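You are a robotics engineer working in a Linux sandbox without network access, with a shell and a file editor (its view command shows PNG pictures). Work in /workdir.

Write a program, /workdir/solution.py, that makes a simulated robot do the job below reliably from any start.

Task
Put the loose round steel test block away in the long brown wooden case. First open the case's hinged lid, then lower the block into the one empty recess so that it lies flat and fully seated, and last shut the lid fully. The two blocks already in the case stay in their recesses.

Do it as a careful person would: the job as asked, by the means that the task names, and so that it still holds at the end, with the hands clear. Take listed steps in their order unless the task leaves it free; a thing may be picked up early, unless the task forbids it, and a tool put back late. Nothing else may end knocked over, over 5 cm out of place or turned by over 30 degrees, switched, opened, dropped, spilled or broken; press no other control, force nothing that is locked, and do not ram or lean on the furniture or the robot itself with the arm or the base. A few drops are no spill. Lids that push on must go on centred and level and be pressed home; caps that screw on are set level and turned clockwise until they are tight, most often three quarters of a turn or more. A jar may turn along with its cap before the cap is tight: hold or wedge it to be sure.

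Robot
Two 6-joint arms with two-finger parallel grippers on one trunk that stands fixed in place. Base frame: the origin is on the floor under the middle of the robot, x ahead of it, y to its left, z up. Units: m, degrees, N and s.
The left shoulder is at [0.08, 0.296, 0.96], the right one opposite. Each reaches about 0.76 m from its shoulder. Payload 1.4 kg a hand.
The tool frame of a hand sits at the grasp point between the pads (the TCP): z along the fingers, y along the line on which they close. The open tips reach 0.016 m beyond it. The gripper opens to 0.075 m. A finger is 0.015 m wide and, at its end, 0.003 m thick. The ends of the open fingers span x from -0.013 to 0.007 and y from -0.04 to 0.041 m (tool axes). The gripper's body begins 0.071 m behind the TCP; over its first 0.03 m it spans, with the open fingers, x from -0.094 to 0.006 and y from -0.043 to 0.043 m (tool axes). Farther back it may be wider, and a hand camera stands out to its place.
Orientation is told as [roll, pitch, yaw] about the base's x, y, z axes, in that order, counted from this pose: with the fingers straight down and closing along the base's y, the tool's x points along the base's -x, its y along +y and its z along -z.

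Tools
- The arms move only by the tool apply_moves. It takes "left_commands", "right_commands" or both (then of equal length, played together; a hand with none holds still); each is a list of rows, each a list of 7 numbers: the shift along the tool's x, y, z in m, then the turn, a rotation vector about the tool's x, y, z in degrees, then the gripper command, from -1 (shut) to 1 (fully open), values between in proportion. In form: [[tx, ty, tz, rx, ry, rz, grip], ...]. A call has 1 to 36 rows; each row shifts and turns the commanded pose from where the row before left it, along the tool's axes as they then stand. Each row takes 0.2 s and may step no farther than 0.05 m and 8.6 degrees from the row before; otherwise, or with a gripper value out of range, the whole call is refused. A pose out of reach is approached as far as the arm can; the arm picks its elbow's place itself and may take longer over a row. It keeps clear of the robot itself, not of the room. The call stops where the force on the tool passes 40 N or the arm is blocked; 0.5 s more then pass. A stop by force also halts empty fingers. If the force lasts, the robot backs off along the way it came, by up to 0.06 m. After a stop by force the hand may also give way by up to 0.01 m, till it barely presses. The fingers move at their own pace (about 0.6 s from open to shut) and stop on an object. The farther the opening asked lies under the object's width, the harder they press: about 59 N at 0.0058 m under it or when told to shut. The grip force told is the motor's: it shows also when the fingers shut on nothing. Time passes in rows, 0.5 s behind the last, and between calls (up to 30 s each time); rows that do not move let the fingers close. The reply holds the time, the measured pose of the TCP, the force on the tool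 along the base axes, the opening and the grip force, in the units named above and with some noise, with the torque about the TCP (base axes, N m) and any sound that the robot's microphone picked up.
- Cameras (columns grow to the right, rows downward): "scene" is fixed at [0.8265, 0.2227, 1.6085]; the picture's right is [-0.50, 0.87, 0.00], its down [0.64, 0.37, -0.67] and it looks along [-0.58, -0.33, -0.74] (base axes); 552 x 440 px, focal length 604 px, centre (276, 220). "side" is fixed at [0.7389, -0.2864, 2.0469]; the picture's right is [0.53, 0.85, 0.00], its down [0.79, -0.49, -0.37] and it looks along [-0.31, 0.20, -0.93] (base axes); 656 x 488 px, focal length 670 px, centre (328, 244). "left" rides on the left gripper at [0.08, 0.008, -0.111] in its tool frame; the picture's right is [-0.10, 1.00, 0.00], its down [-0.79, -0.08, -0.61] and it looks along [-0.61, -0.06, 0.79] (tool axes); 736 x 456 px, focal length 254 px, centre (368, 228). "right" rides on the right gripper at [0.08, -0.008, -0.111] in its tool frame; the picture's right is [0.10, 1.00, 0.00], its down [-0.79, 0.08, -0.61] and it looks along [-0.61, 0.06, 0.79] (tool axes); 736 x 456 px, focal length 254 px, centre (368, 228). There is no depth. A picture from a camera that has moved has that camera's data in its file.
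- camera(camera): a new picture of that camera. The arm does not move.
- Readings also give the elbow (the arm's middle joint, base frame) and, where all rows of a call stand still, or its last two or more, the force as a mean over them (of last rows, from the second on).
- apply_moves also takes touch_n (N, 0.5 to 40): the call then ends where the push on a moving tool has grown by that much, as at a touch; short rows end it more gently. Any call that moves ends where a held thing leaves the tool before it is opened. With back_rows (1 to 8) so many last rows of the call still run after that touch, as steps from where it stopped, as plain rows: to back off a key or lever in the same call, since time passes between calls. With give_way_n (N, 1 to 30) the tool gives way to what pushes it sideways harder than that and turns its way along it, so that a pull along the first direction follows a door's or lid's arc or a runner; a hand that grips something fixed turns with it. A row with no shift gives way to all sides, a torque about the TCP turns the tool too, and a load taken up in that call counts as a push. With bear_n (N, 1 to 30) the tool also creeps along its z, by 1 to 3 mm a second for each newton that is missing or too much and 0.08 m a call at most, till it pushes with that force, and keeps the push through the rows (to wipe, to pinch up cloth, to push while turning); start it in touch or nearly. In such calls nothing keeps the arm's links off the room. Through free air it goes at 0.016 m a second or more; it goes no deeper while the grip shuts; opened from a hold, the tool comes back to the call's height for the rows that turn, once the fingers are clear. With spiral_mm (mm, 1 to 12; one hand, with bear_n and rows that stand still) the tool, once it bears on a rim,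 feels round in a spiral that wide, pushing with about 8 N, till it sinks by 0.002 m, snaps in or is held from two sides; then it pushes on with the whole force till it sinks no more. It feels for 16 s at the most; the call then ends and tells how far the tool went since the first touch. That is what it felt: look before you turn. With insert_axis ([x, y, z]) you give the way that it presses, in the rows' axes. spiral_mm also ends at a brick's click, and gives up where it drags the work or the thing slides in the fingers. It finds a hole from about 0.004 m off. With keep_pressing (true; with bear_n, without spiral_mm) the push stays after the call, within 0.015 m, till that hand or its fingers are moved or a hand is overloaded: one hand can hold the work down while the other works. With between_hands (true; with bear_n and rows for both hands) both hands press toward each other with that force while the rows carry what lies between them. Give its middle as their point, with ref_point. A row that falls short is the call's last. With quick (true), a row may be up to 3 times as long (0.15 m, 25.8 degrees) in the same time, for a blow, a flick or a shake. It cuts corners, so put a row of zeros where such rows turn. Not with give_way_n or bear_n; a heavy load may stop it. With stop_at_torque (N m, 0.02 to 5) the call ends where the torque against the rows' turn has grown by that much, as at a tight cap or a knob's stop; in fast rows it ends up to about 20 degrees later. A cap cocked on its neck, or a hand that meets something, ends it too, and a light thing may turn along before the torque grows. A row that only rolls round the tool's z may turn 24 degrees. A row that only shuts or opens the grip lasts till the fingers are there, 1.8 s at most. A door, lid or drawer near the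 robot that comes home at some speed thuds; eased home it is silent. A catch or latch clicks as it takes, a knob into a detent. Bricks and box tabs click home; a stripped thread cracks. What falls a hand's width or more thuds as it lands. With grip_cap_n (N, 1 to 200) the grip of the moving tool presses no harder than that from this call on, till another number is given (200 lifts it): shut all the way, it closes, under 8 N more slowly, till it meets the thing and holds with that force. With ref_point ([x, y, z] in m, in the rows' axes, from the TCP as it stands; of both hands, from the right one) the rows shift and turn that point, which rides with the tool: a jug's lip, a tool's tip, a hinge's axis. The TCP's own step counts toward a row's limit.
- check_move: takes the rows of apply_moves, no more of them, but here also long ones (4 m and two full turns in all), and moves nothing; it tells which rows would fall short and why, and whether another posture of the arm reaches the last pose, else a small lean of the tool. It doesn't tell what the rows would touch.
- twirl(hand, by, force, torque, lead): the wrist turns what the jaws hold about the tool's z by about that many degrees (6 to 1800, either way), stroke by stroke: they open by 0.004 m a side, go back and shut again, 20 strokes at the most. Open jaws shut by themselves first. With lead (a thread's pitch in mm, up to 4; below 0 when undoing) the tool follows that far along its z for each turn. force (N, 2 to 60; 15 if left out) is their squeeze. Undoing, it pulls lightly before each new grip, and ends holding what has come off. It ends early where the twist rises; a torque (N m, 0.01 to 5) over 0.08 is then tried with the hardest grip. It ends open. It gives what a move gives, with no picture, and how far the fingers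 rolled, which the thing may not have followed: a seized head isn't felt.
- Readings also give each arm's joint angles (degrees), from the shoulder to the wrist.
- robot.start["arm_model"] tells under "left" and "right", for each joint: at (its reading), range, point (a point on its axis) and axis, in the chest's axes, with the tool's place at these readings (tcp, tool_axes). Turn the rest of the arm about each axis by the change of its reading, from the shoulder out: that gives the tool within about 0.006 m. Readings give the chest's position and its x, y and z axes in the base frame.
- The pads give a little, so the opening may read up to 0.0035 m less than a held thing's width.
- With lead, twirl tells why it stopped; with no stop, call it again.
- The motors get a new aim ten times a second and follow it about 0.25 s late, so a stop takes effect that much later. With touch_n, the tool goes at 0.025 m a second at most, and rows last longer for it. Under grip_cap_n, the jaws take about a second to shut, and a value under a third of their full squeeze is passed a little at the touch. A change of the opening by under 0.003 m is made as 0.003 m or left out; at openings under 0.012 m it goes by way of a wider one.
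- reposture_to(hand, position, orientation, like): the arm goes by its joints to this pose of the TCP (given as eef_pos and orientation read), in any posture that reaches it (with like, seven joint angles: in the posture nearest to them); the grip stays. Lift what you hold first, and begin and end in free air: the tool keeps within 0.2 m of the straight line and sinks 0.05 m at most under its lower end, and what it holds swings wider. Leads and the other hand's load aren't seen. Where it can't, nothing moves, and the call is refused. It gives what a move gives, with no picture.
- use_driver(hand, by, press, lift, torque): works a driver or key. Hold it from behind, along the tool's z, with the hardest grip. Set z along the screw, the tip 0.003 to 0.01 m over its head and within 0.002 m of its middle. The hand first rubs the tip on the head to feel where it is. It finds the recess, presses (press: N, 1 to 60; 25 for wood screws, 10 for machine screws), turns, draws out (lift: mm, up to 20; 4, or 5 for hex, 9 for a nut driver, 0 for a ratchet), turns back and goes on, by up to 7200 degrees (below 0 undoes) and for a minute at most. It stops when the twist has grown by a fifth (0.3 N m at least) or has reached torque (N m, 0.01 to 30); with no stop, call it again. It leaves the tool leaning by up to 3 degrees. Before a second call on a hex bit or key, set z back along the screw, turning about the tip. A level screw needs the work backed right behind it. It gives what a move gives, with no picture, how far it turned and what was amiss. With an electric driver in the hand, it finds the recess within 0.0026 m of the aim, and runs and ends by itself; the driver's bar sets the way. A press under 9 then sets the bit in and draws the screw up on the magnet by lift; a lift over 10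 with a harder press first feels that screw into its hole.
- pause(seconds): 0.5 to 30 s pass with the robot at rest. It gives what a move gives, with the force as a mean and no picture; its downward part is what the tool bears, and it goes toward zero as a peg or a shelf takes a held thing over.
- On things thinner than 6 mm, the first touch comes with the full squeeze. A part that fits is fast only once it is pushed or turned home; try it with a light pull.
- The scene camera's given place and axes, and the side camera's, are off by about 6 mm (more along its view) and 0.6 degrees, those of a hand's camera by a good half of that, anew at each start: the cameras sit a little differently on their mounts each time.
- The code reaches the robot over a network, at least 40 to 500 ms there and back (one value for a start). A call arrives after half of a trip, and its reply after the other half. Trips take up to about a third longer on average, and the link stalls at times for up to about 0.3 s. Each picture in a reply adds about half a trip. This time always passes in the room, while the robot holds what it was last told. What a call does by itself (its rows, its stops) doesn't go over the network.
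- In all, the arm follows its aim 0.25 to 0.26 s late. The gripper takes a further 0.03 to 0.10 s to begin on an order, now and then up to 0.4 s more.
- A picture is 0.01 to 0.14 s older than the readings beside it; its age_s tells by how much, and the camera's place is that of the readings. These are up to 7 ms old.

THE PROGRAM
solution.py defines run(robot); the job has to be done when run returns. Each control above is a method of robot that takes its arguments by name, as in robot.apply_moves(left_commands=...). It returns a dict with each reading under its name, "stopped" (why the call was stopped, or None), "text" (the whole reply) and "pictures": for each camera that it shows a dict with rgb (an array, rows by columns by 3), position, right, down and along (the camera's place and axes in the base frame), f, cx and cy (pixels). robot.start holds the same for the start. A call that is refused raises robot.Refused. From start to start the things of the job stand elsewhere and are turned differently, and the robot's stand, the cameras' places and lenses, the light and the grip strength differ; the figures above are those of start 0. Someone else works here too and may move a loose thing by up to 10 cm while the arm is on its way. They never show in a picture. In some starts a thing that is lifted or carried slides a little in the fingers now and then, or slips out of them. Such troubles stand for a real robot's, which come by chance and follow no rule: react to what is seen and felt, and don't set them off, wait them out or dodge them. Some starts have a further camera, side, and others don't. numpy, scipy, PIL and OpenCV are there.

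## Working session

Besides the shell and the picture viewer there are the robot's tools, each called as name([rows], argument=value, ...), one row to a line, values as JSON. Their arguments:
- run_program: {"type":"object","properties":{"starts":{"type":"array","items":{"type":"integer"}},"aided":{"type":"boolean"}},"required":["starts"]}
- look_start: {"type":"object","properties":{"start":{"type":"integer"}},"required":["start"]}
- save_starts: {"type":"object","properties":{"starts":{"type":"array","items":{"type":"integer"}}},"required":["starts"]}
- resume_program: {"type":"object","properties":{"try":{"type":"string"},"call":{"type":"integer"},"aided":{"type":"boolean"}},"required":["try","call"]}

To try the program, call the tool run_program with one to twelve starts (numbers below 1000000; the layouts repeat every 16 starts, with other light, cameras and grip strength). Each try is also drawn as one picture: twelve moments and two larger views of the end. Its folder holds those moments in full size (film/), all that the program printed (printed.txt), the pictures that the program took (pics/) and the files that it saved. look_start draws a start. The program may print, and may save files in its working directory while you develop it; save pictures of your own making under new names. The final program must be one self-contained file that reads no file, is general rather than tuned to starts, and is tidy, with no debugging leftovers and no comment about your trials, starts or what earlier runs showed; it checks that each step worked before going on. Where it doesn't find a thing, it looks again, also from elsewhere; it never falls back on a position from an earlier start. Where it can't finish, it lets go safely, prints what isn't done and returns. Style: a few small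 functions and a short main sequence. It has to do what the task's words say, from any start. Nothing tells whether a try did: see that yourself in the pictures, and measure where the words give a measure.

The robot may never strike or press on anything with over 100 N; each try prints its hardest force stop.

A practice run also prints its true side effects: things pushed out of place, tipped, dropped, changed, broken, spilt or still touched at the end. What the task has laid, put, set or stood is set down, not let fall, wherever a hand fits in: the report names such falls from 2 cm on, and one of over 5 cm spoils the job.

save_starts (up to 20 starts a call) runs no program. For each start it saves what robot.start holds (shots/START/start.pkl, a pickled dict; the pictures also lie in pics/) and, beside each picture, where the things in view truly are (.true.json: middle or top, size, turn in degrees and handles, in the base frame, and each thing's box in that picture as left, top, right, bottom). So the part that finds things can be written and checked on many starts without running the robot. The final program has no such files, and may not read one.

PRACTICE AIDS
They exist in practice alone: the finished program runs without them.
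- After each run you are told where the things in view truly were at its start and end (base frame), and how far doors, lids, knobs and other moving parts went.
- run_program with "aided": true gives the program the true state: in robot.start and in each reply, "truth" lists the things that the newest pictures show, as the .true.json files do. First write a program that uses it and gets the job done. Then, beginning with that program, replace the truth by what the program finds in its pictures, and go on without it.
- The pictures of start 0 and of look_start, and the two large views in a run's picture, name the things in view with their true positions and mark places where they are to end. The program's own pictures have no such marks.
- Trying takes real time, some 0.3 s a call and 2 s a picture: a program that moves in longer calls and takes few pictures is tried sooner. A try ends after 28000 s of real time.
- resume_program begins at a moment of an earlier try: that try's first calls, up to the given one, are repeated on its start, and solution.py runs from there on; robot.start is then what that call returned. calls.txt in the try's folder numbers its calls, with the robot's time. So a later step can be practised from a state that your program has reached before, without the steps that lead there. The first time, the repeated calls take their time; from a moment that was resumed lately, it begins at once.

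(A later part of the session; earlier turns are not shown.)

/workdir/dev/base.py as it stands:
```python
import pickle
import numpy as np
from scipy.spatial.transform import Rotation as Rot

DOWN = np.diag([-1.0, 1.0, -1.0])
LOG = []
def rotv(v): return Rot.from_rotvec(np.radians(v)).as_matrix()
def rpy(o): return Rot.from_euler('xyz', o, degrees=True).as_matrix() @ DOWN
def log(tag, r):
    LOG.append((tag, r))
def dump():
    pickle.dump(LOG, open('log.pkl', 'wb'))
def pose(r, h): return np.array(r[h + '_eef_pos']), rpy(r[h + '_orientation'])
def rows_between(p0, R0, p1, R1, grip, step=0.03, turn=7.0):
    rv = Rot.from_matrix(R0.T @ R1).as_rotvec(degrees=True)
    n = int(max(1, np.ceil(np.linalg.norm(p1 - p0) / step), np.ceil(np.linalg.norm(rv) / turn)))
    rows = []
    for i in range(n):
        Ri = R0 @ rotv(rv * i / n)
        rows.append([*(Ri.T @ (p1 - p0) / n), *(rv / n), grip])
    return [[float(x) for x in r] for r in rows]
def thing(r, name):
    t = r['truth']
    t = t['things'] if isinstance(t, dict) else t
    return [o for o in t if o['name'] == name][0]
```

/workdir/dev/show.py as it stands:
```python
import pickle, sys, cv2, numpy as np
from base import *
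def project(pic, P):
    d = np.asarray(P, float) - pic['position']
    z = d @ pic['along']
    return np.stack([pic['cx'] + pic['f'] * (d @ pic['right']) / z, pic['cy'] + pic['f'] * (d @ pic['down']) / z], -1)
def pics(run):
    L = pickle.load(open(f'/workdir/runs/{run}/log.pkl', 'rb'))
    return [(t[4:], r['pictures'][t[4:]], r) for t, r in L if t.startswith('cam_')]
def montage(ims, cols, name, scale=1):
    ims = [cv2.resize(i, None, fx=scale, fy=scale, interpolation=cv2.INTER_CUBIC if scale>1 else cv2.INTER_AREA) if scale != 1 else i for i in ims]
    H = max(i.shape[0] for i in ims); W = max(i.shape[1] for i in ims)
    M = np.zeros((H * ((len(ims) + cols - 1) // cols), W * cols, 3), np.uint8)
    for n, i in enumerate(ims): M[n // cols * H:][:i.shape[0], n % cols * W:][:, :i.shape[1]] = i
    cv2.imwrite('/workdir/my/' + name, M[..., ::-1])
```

View /workdir/my/strip_781.png

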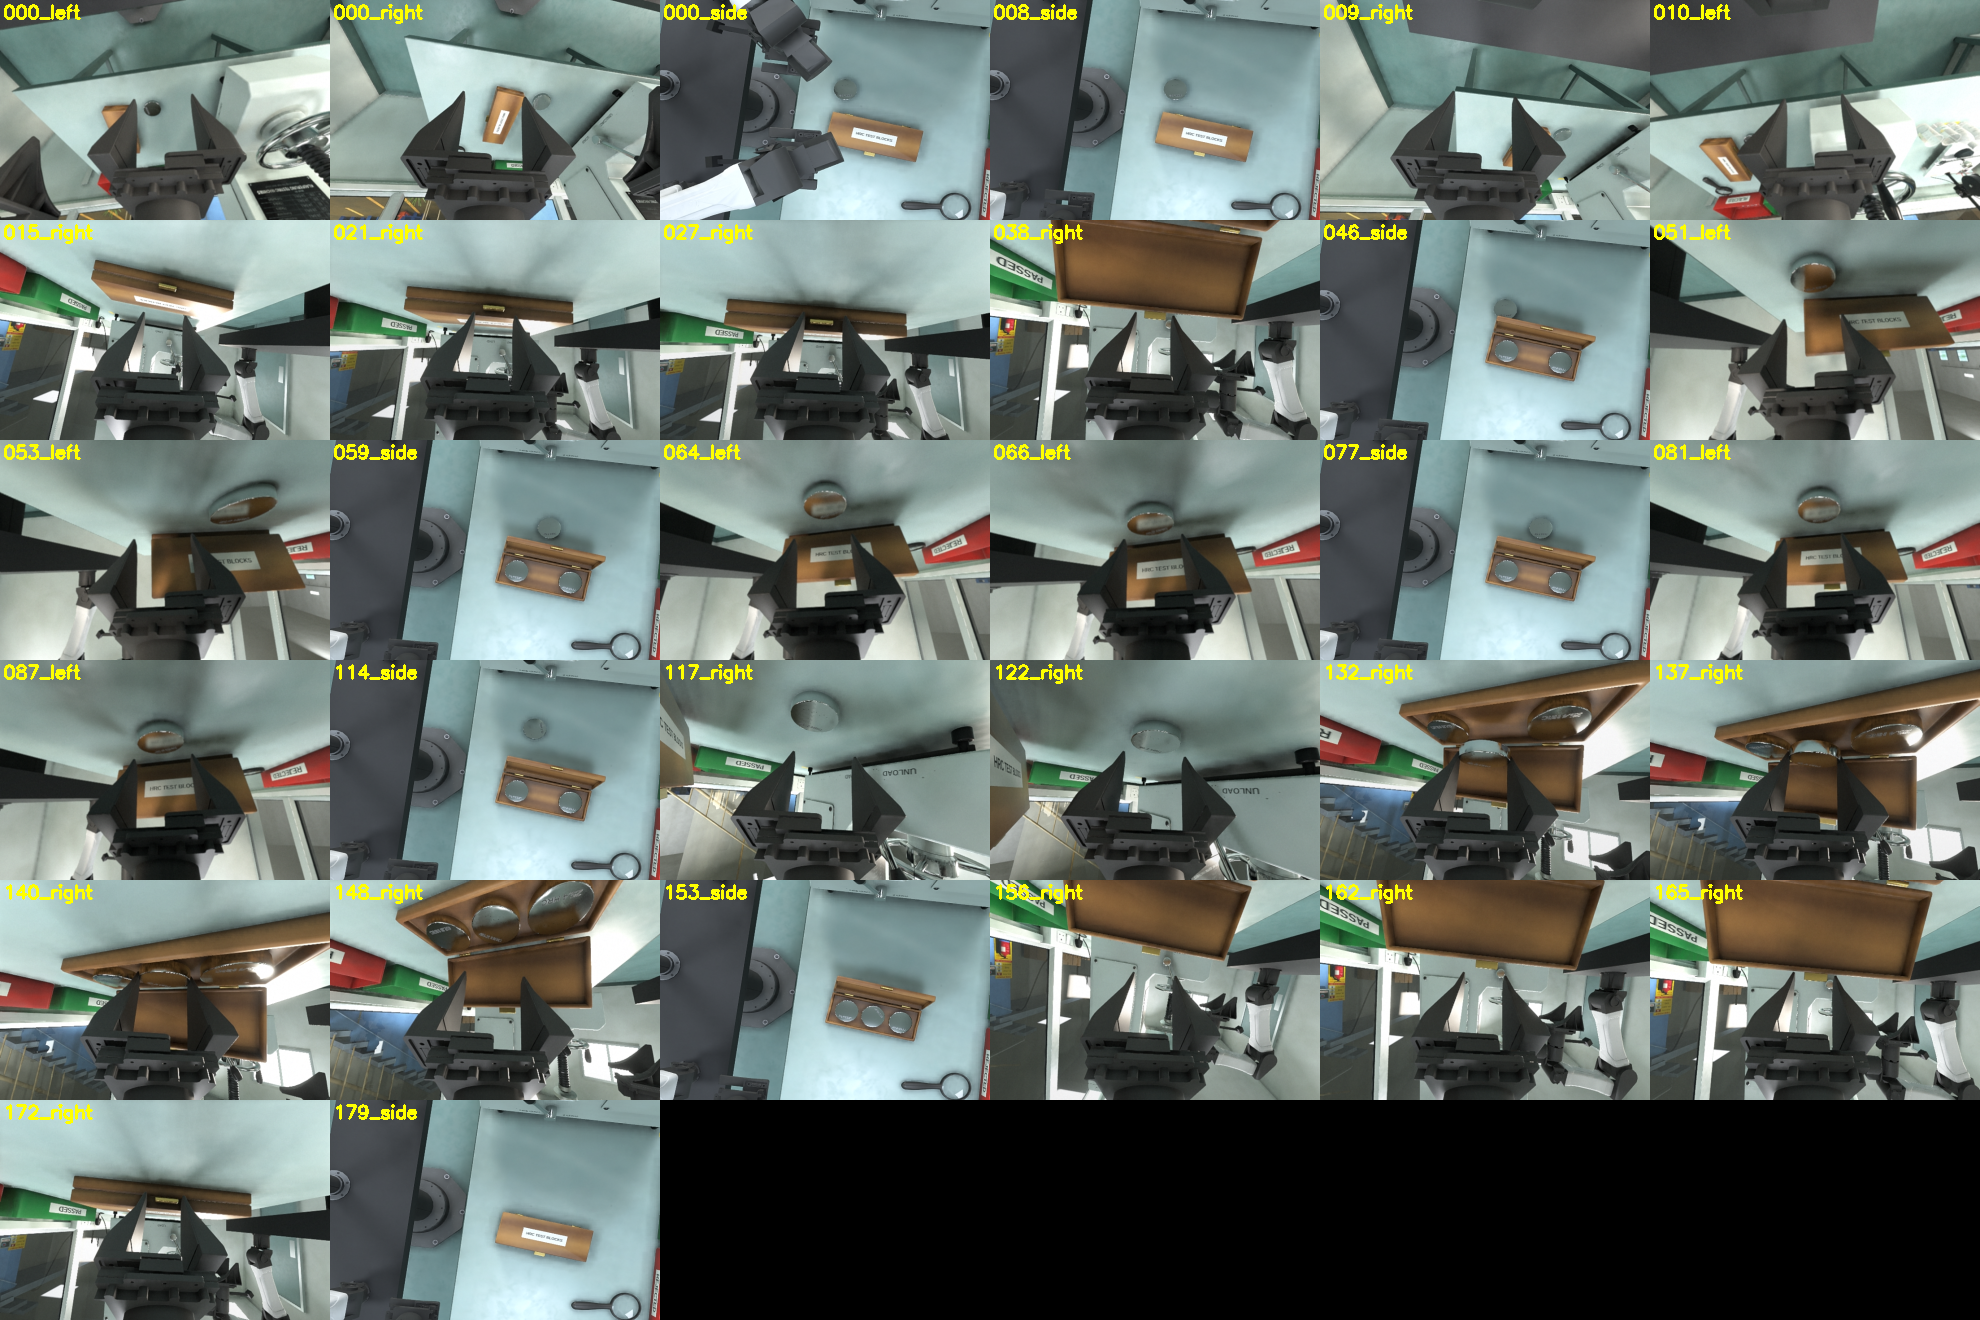

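View /workdir/my/strip_783.png

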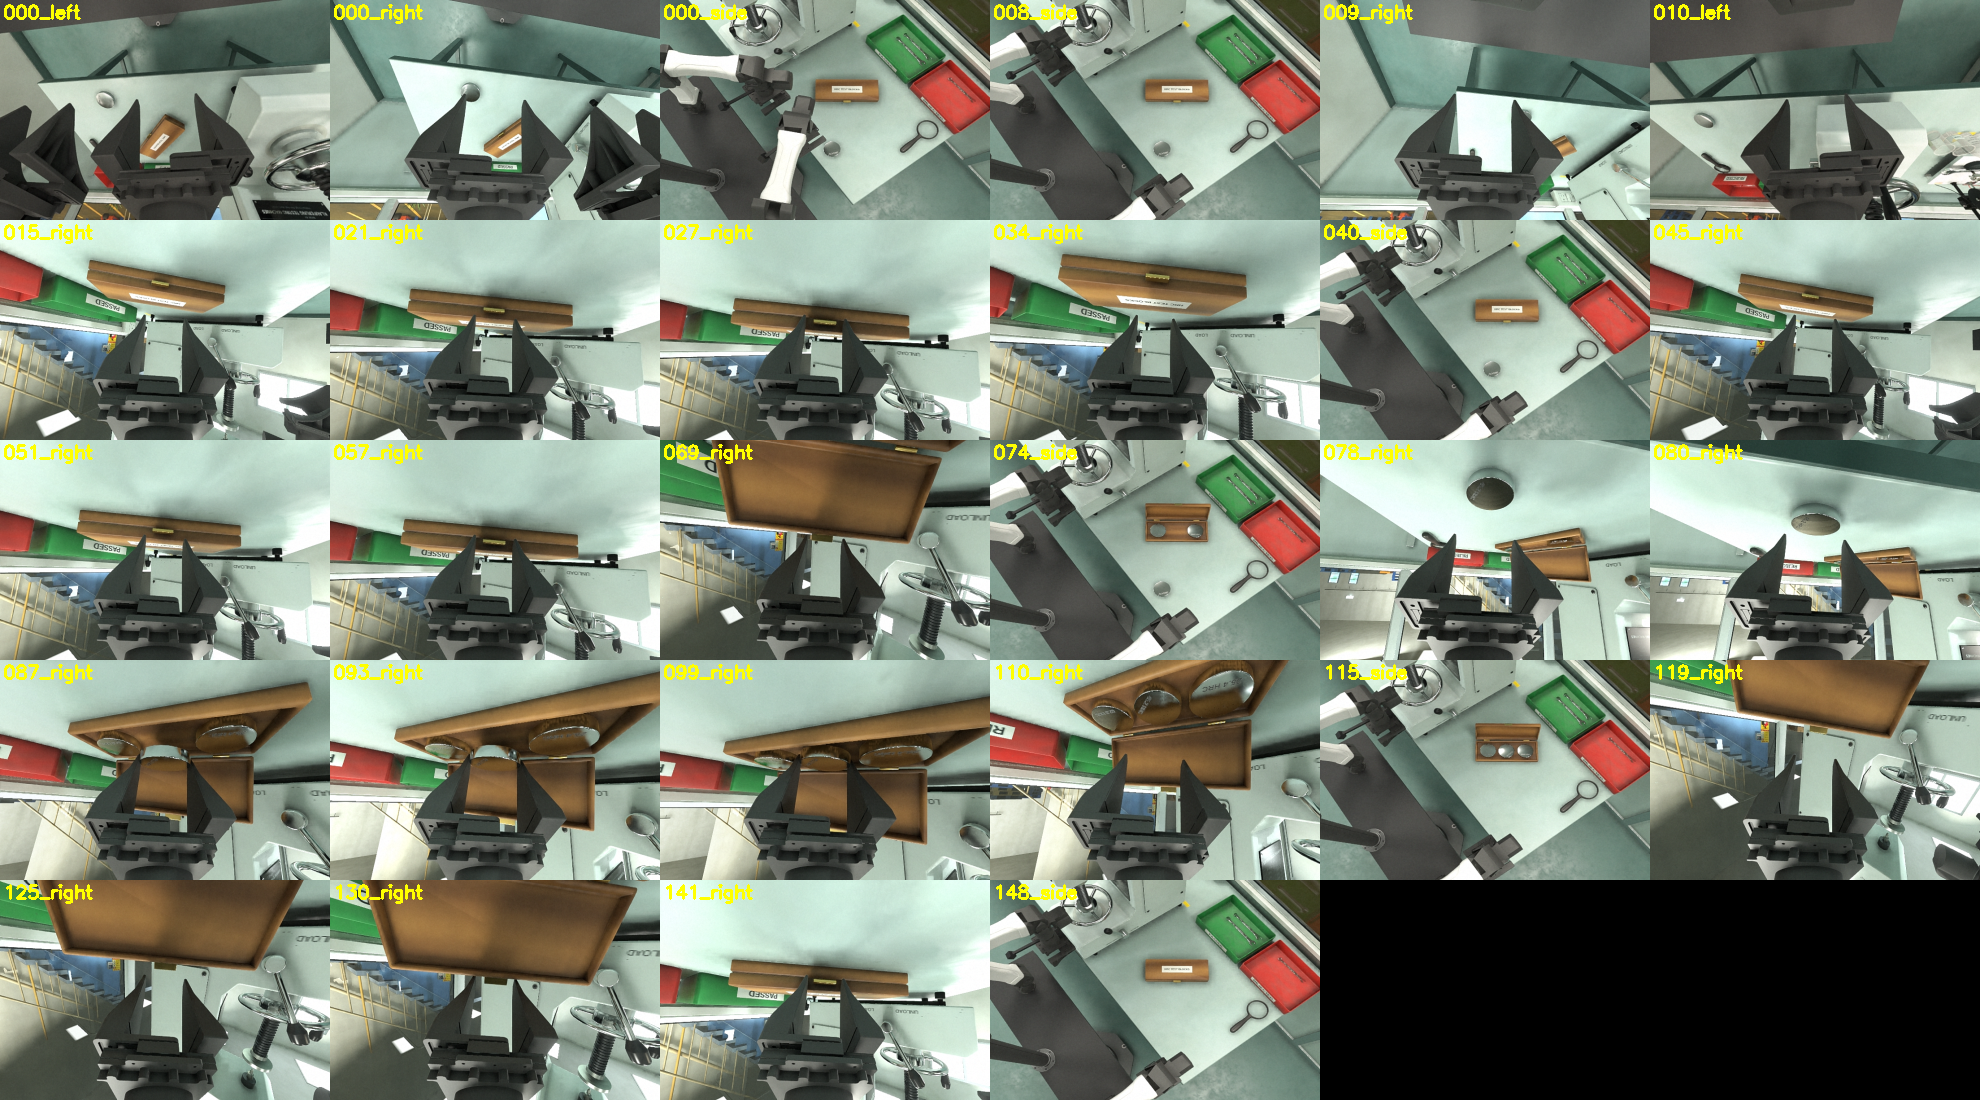

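View /workdir/my/strip_772.png

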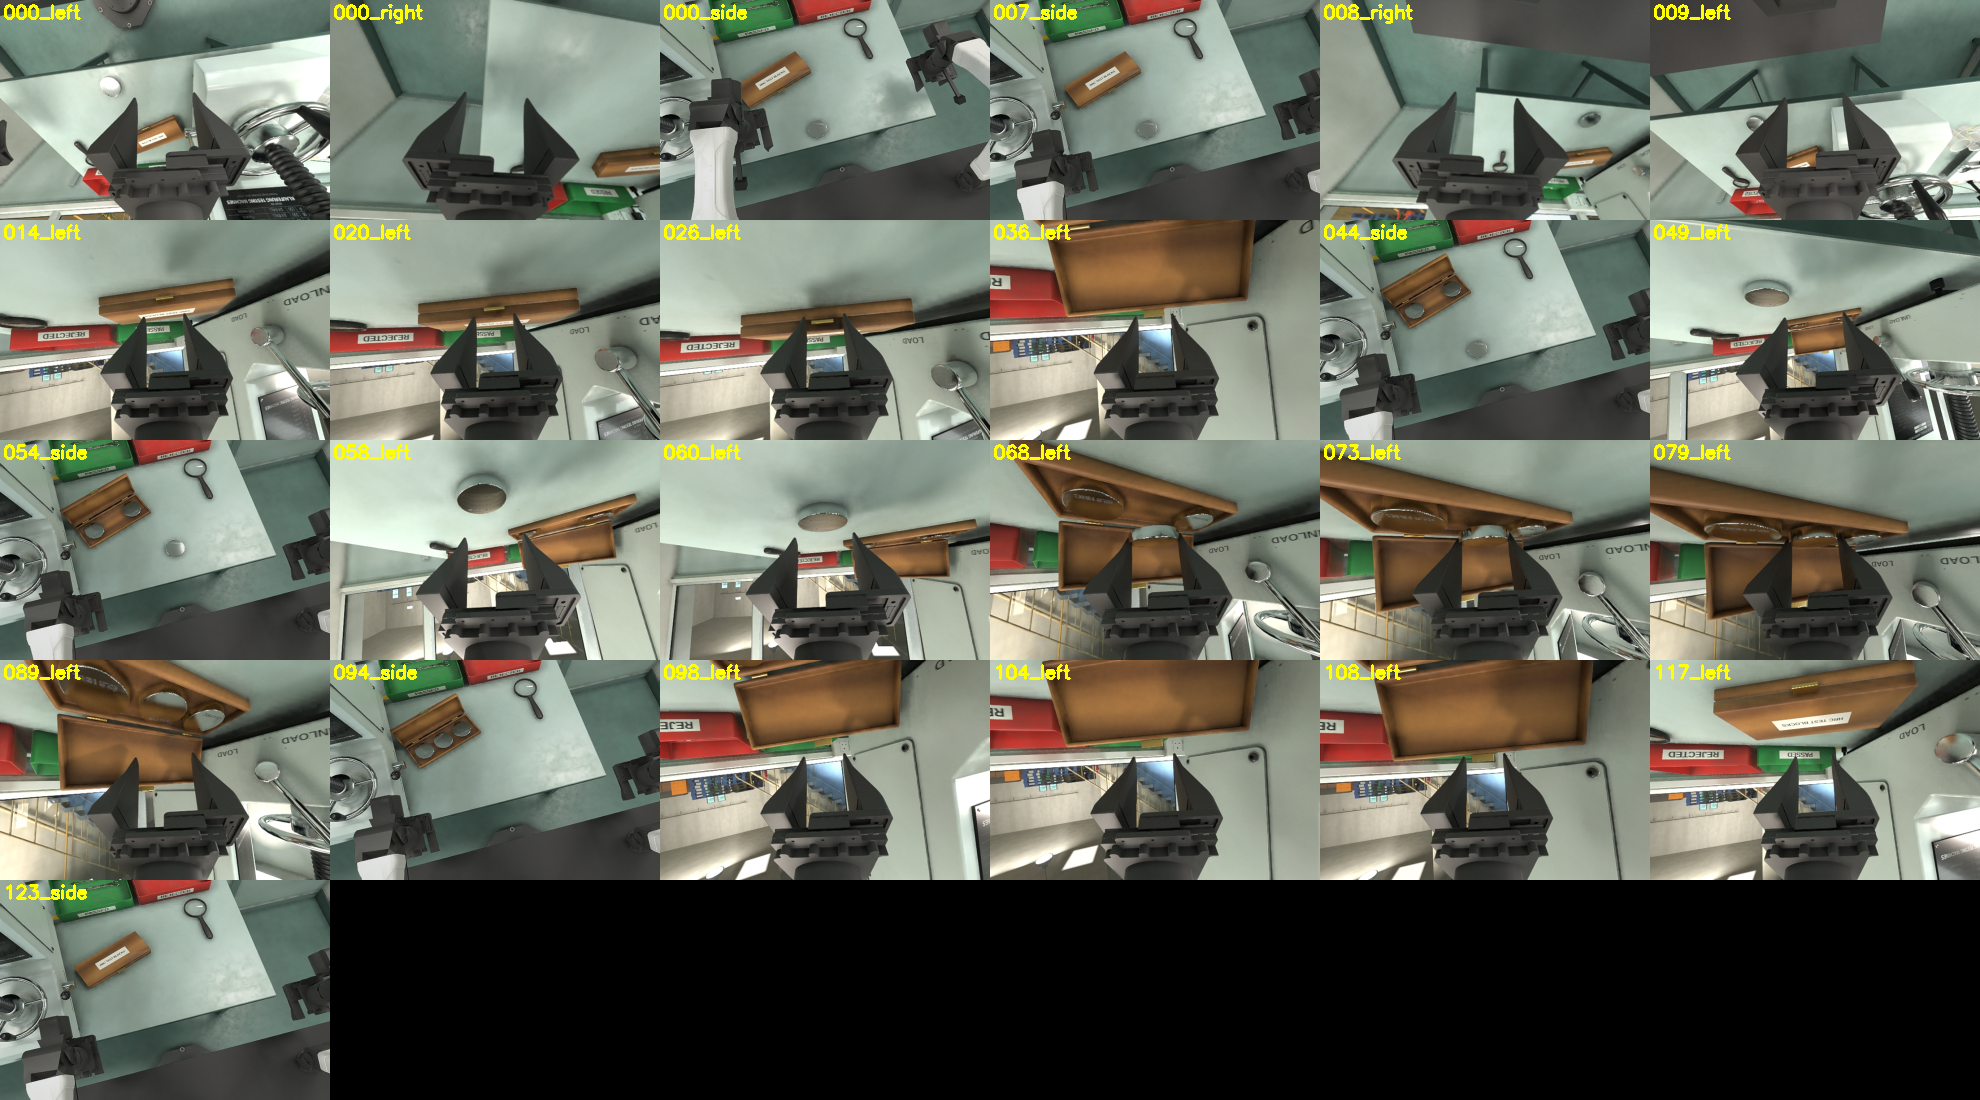

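View /workdir/my/strip_778.png

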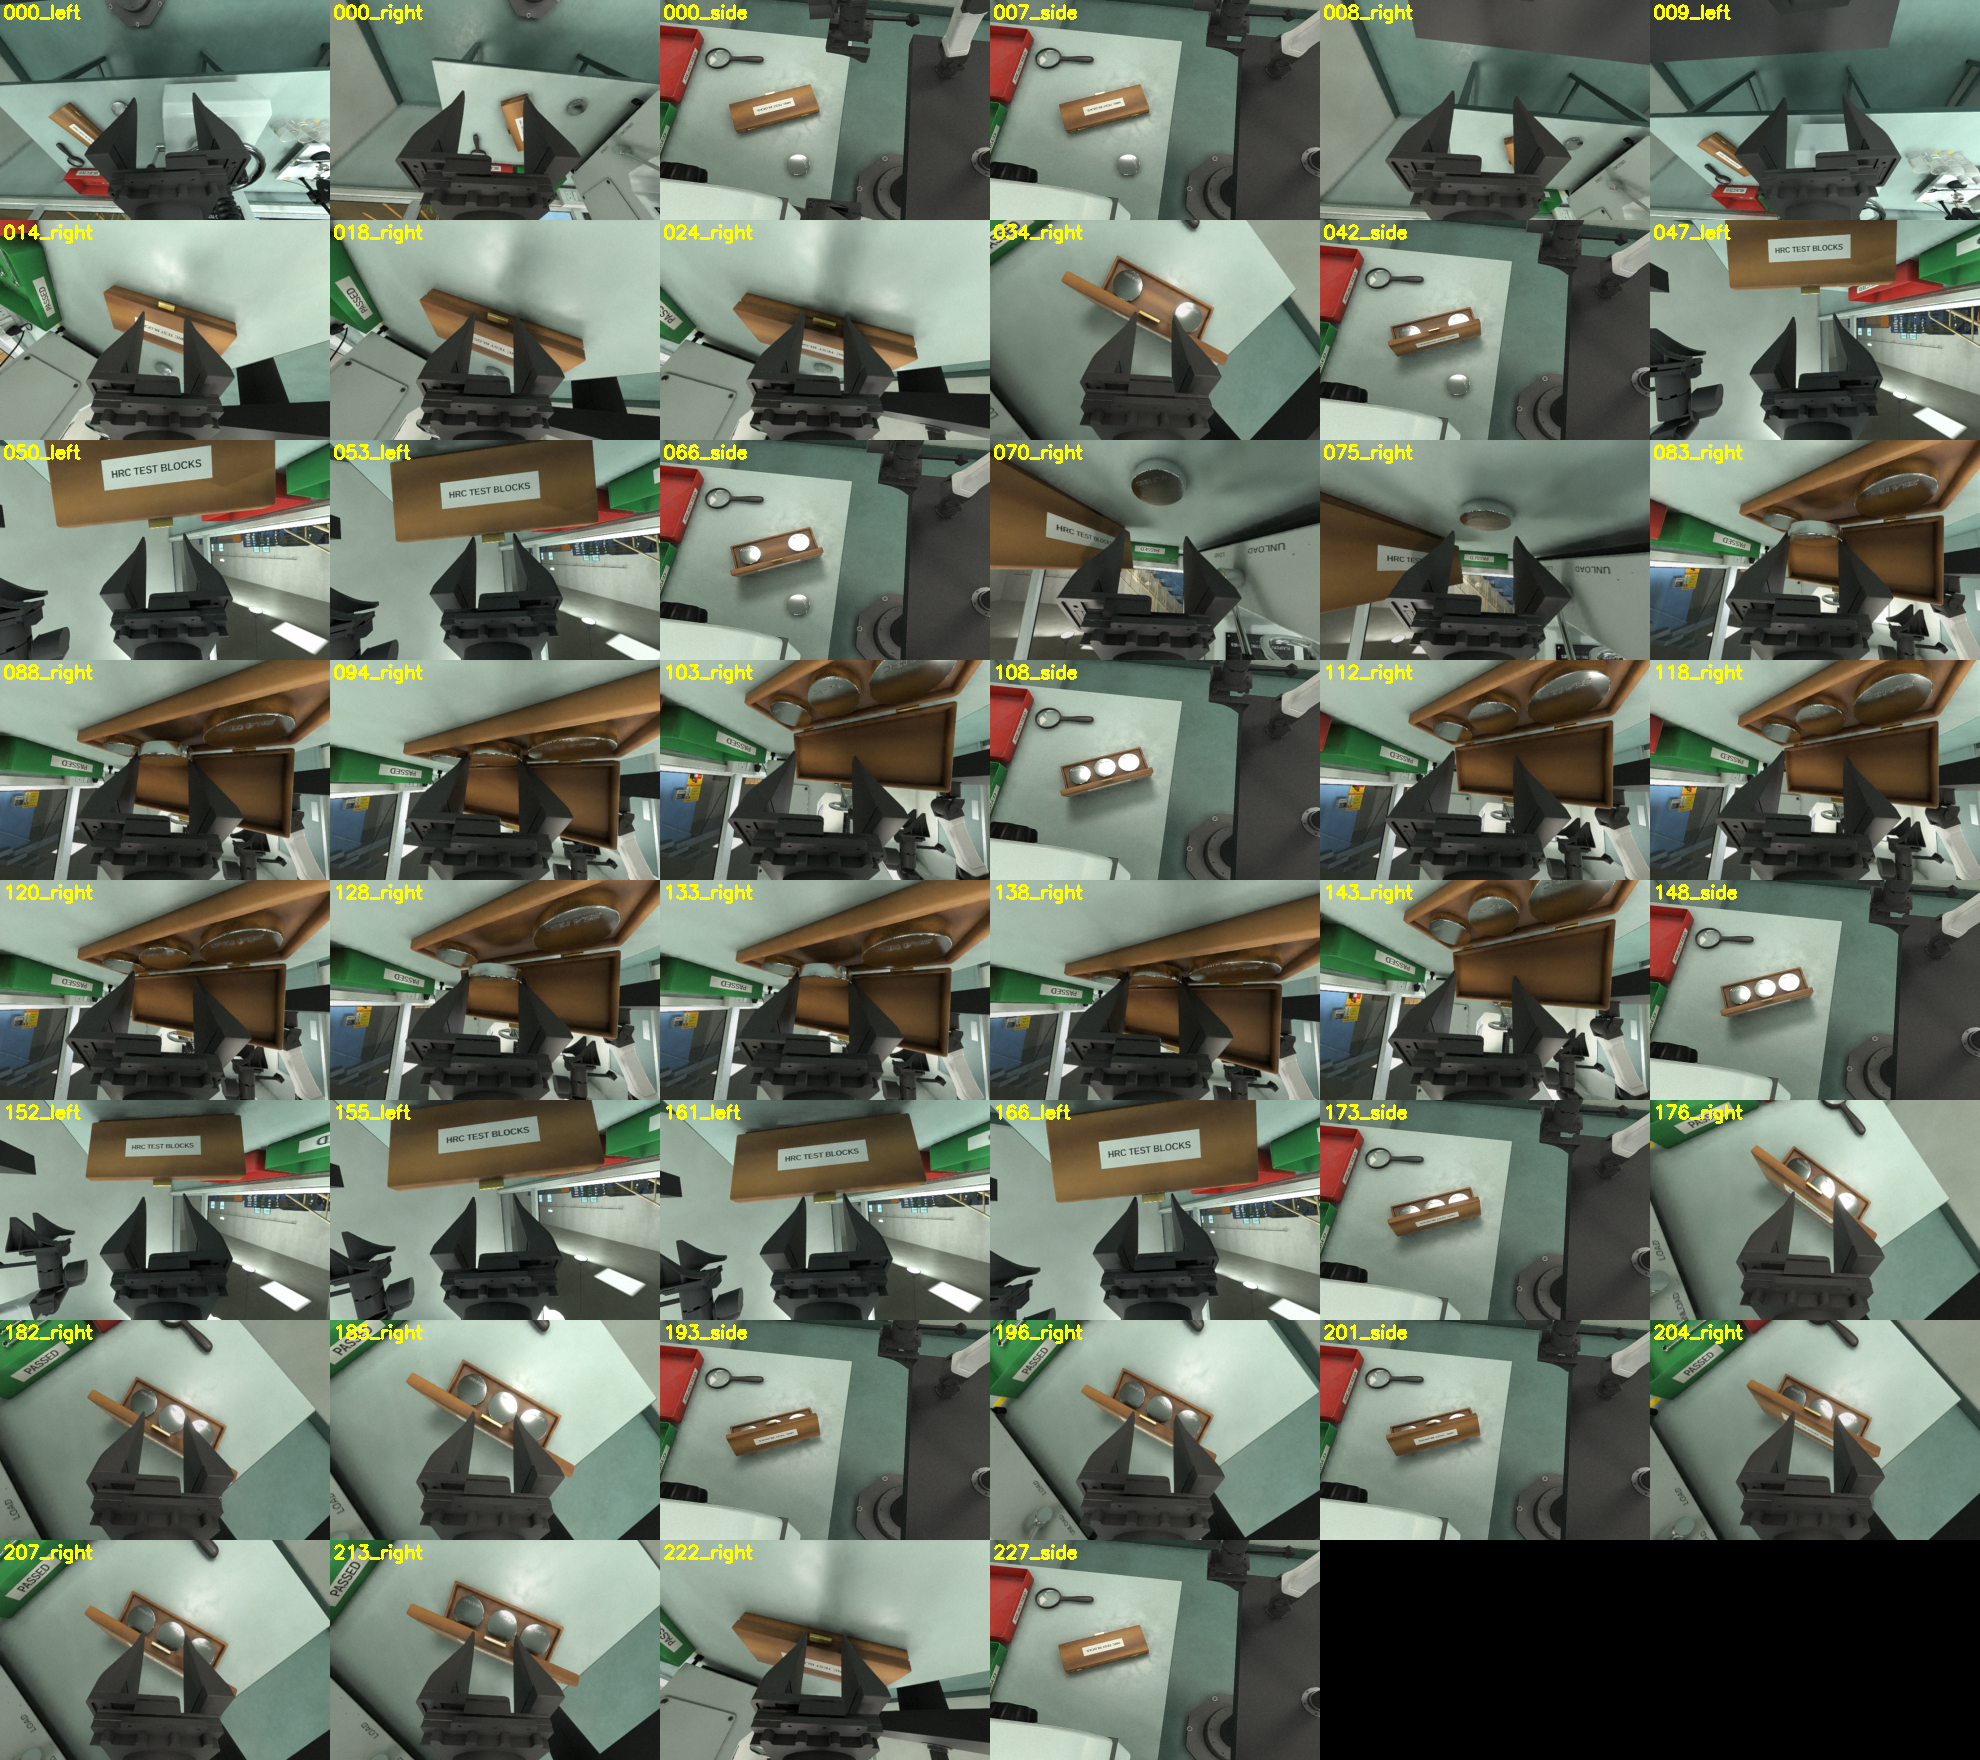

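```bash
cd /workdir/runs; for s in 048_start772 048_start773 048_start774 049_start778 049_start783 048_start770 049_start777; do echo "== $s"; ls $s/pics | grep png | sed 's/.png//' | tr '\n' ' '; echo; tail -1 $s/calls.txt; done; for s in 048_start772 048_start773 048_start774 049_start783; do echo "== $s"; awk '{d=$2-p; p=$2; if (d>4.2 && $4=="apply_moves") printf "%s(%.1fs) ", $1, d}' $s/calls.txt; echo; done
```

```text
== 048_start772
000_left 000_right 000_scene 000_side 006_scene 007_side 008_right 009_left 014_left 020_left 026_left 036_left 043_scene 044_side 049_left 053_scene 054_side 058_left 060_left 068_left 073_left 079_left 089_left 093_scene 094_side 098_left 104_left 108_left 117_left 122_scene 123_side 
100 226.0 s camera
== 048_start773
000_left 000_right 000_scene 000_side 007_scene 008_side 009_right 010_left 015_left 019_left 023_left 034_left 041_scene 042_side 047_left 049_left 057_left 063_left 068_left 079_left 083_scene 084_side 088_left 094_left 100_left 107_left 111_scene 112_side 
89 237.9 s camera
== 048_start774
000_left 000_right 000_scene 000_side 007_scene 008_side 009_right 010_left 015_right 021_right 026_right 033_right 040_scene 041_side 045_right 051_right 060_right 066_right 068_right 077_right 081_scene 082_side 086_right 092_right 098_right 106_right 110_scene 111_side 
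89 200.7 s camera
== 049_start778
000_left 000_right 000_scene 000_side 006_scene 007_side 008_right 009_left 014_right 018_right 024_right 034_right 041_scene 042_side 047_left 050_left 053_left 065_scene 066_side 070_right 075_right 083_right 088_right 094_right 103_right 107_scene 108_side 112_right 118_right 120_right 128_right 133_right 138_right 143_right 147_scene 148_side 152_left 155_left 161_left 166_left 172_scene 173_side 176_right 182_right 185_right 192_scene 193_side 196_right 200_scene 201_side 204_right 207_right 213_right 222_right 226_scene 227_side 
192 449.2 s camera
== 049_start783
000_left 000_right 000_scene 000_side 007_scene 008_side 009_right 010_left 015_right 021_right 027_right 034_right 039_scene 040_side 045_right 051_right 057_right 069_right 073_scene 074_side 078_right 080_right 087_right 093_right 099_right 110_right 114_scene 115_side 119_right 125_right 130_right 141_right 147_scene 148_side 
119 283.1 s camera
== 048_start770
000_left 000_right 000_scene 000_side 007_scene 008_side 009_right 010_left 015_right 021_right 026_right 034_right 041_scene 042_side 047_left 053_left 058_scene 059_side 063_left 066_left 074_left 080_left 085_left 096_left 104_scene 105_side 109_right 115_right 119_right 126_right 131_right 136_right 144_right 151_scene 152_side 155_right 161_right 166_right 175_right 181_scene 182_side 
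150 388.3 s camera
== 049_start777
000_left 000_right 000_scene 000_side 006_scene 007_side 008_right 009_left 014_right 020_right 023_right 034_right 041_scene 042_side 047_right 053_right 066_right 072_right 075_right 083_right 091_scene 092_side 096_right 103_right 105_right 112_right 117_right 122_right 128_right 132_scene 133_side 136_right 142_right 147_right 158_right 163_scene 164_side 
134 354.1 s camera
== 048_start772
1(4.4s) 9(9.2s) 10(6.4s) 12(4.3s) 27(7.8s) 30(10.1s) 33(6.9s) 36(4.9s) 37(6.6s) 40(6.5s) 43(4.8s) 44(6.5s) 52(6.5s) 73(8.6s) 74(7.3s) 77(4.8s) 78(7.3s) 80(8.6s) 94(5.9s) 97(10.8s) 98(7.0s) 
== 048_start773
1(4.3s) 9(13.4s) 10(7.3s) 12(5.0s) 23(8.0s) 27(10.0s) 30(7.4s) 33(5.4s) 34(6.7s) 42(7.1s) 63(12.6s) 64(7.3s) 67(9.5s) 68(7.5s) 70(9.2s) 83(8.0s) 86(6.4s) 87(7.6s) 
== 048_start774
9(8.8s) 10(6.5s) 12(4.7s) 22(7.9s) 26(9.9s) 29(6.4s) 32(4.7s) 33(6.4s) 45(6.5s) 62(10.0s) 63(6.5s) 66(4.8s) 67(6.5s) 69(9.1s) 83(8.4s) 86(5.9s) 87(6.4s) 
== 049_start783
9(8.6s) 10(6.7s) 12(4.5s) 27(9.1s) 28(6.7s) 31(7.0s) 32(6.6s) 34(4.5s) 49(8.0s) 53(11.0s) 54(6.7s) 57(5.5s) 58(6.6s) 66(6.9s) 88(11.8s) 89(6.6s) 92(4.9s) 93(6.6s) 95(9.2s) 110(7.9s) 111(6.0s) 117(6.5s) 
```

```bash
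cd /workdir; cat > my/last.py <<'E'
import cv2,glob,sys
sys.path.insert(0,'/workdir/dev')
from show import montage
ims=[]
for s,names in ((773,'100_left 107_left 112_side'),(774,'098_right 106_right 111_side'),(782,None),(770,'096_left 105_side 126_right 144_right 152_side 182_side'),(777,'083_right 092_side 112_right 128_right 133_side 164_side')):
    run=glob.glob(f'runs/04[89]_start{s}')[0]
    fs=[f'{run}/pics/{n}.png' for n in names.split()] if names else [f for f in sorted(glob.glob(run+'/pics/*.png')) if 'scene' not in f][-6:]
    for f in fs:
        im=cv2.resize(cv2.imread(f)[...,::-1],(330,220),interpolation=cv2.INTER_AREA).copy(); cv2.putText(im,f'{s} '+f.split('/')[-1][:-4],(3,18),0,.6,(255,255,0),2); ims.append(im)
montage(ims,6,'last.png')
E
python3 my/last.py; for s in runs/04[89]_start*; do echo "$s $(ls $s/pics | grep -c png) $(cmp $s/solution.py solution.py && echo same)"; done; grep -n "#" solution.py | cut -c1-160 | head -60; grep -n "open(\|import " solution.py | grep -v "arm.open\|self.open"
```

```text
runs/048_start768 28 same
runs/048_start769 32 same
runs/048_start770 41 same
runs/048_start771 28 same
runs/048_start772 31 same
runs/048_start773 28 same
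runs/048_start774 28 same
runs/048_start775 28 same
runs/049_start776 28 same
runs/049_start777 37 same
runs/049_start778 56 same
runs/049_start779 28 same
runs/049_start780 31 same
runs/049_start781 40 same
runs/049_start782 32 same
runs/049_start783 34 same
20:# The case and the block.
21:FLOOR, RIM, WALL = 0.007, 0.016, 0.003  # heights inside the case, and half a wall's thickness
30:ABOUT = np.diag([-1.0, -1.0, 1.0, 1.0])  # half a turn on the bench
33:RESTS = (0.0, 7.0, *np.arange(AJAR, 91, 4), OPEN)  # shut, propped on a block, held by friction, at the stop
37:# Boxes round the bench and the hardness tester (from its lever's pivot), the robot's trunk and a parked arm.
47:# The hand, in the tool's axes.
54:PLAY = np.array([0.16, 0.78, 0.42, 0.38, 0.27, 0.25])  # half the dead band that friction gives each joint
56:# Places to look from, heights of approach, the ease that a route should keep, and full certainty of the hinge's side.
61:# How far a pose may be off, along and about the base's axes: before and after a first close look, and a resting pose.
71:# ---------------------------------------------------------------- geometry
141:# ---------------------------------------------------------------- the arms
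222:# ---------------------------------------------------------------- finding things
386:# ---------------------------------------------------------------- fitting outlines
621:# ---------------------------------------------------------------- planning
742:# ---------------------------------------------------------------- the job
750:        self.rear = np.zeros(3)  # toward the hinge; the longer, the surer
752:        self.seated, self.tries = False, 0  # trips to the recess so far
753:        self.misses = []  # places where the block seemed to be but could not be taken
903:        favour = 0.1 if angle == lid_near else 0.06 * (angle in (0, OPEN))  # from behind, near angles look alike
991:    if bench.angle and not stations[-1, 0]:  # the block may be propping the lid up
1056:    if bench.block is None:  # the lid may be hiding it
6:from collections import namedtuple
7:from contextlib import suppress
8:from functools import partial
10:import cv2
11:import numpy as np
12:from numpy.linalg import inv, norm
13:from scipy.spatial import ConvexHull
14:from scipy.spatial.transform import Rotation
587:    def open(self, opening, force=200):
```

View /workdir/my/last.png

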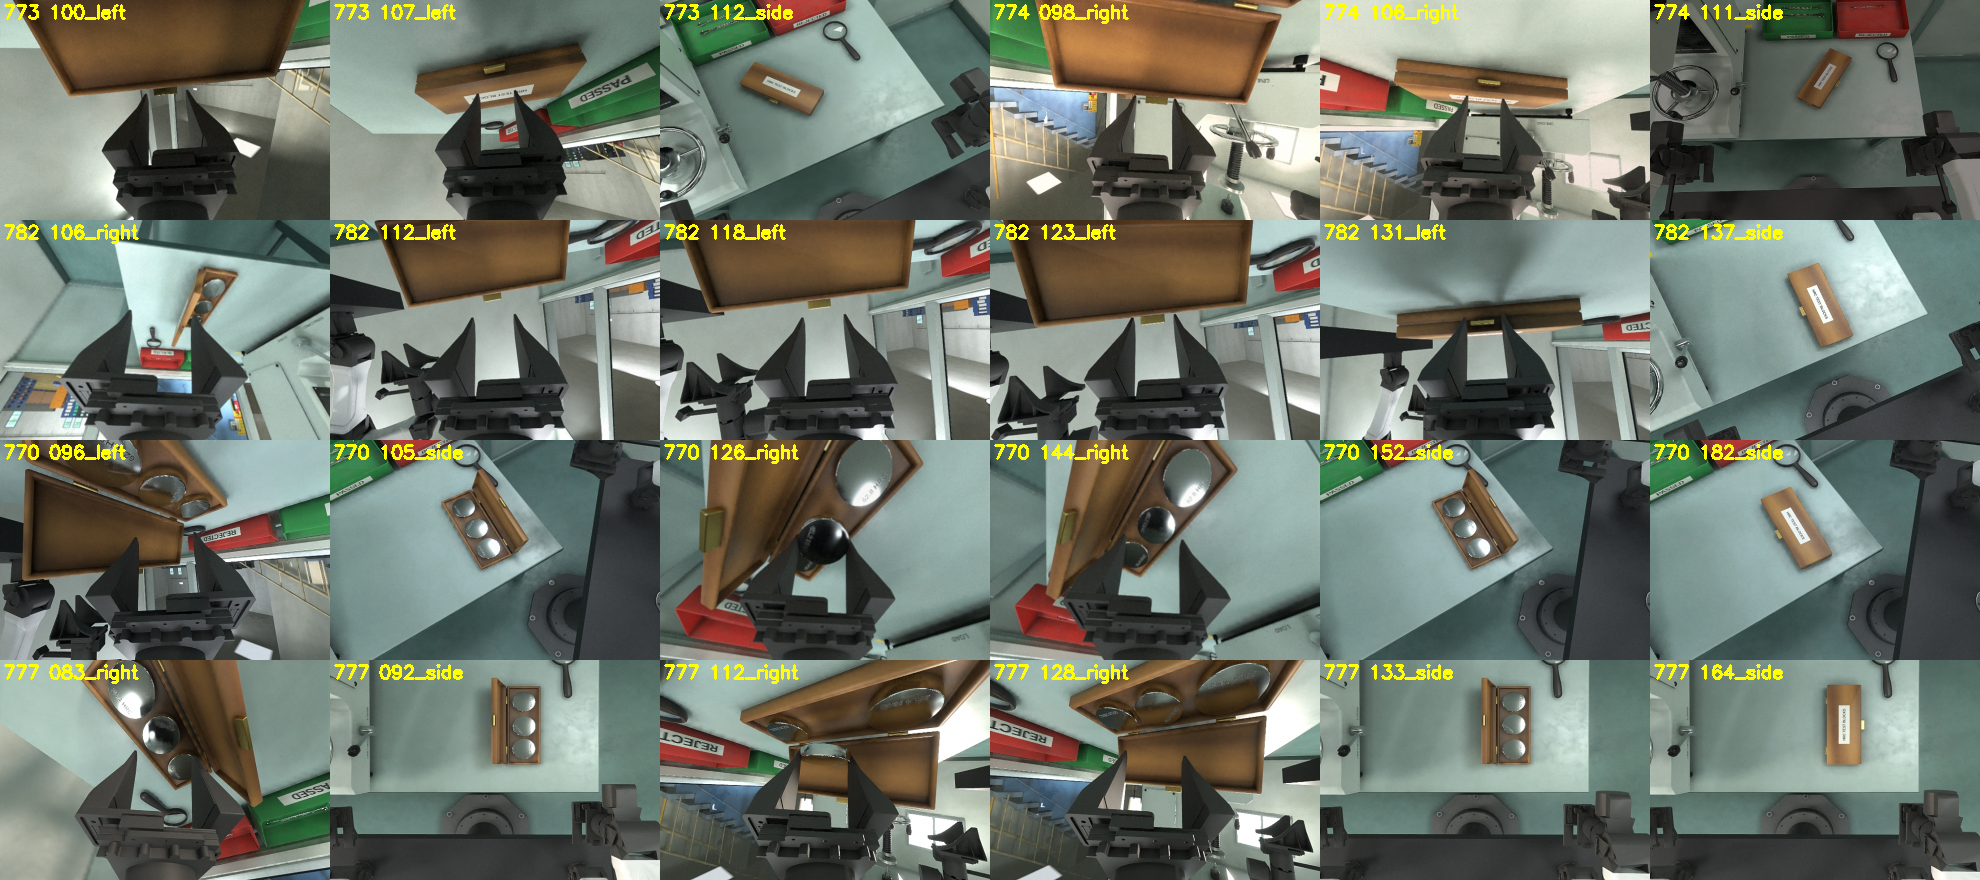

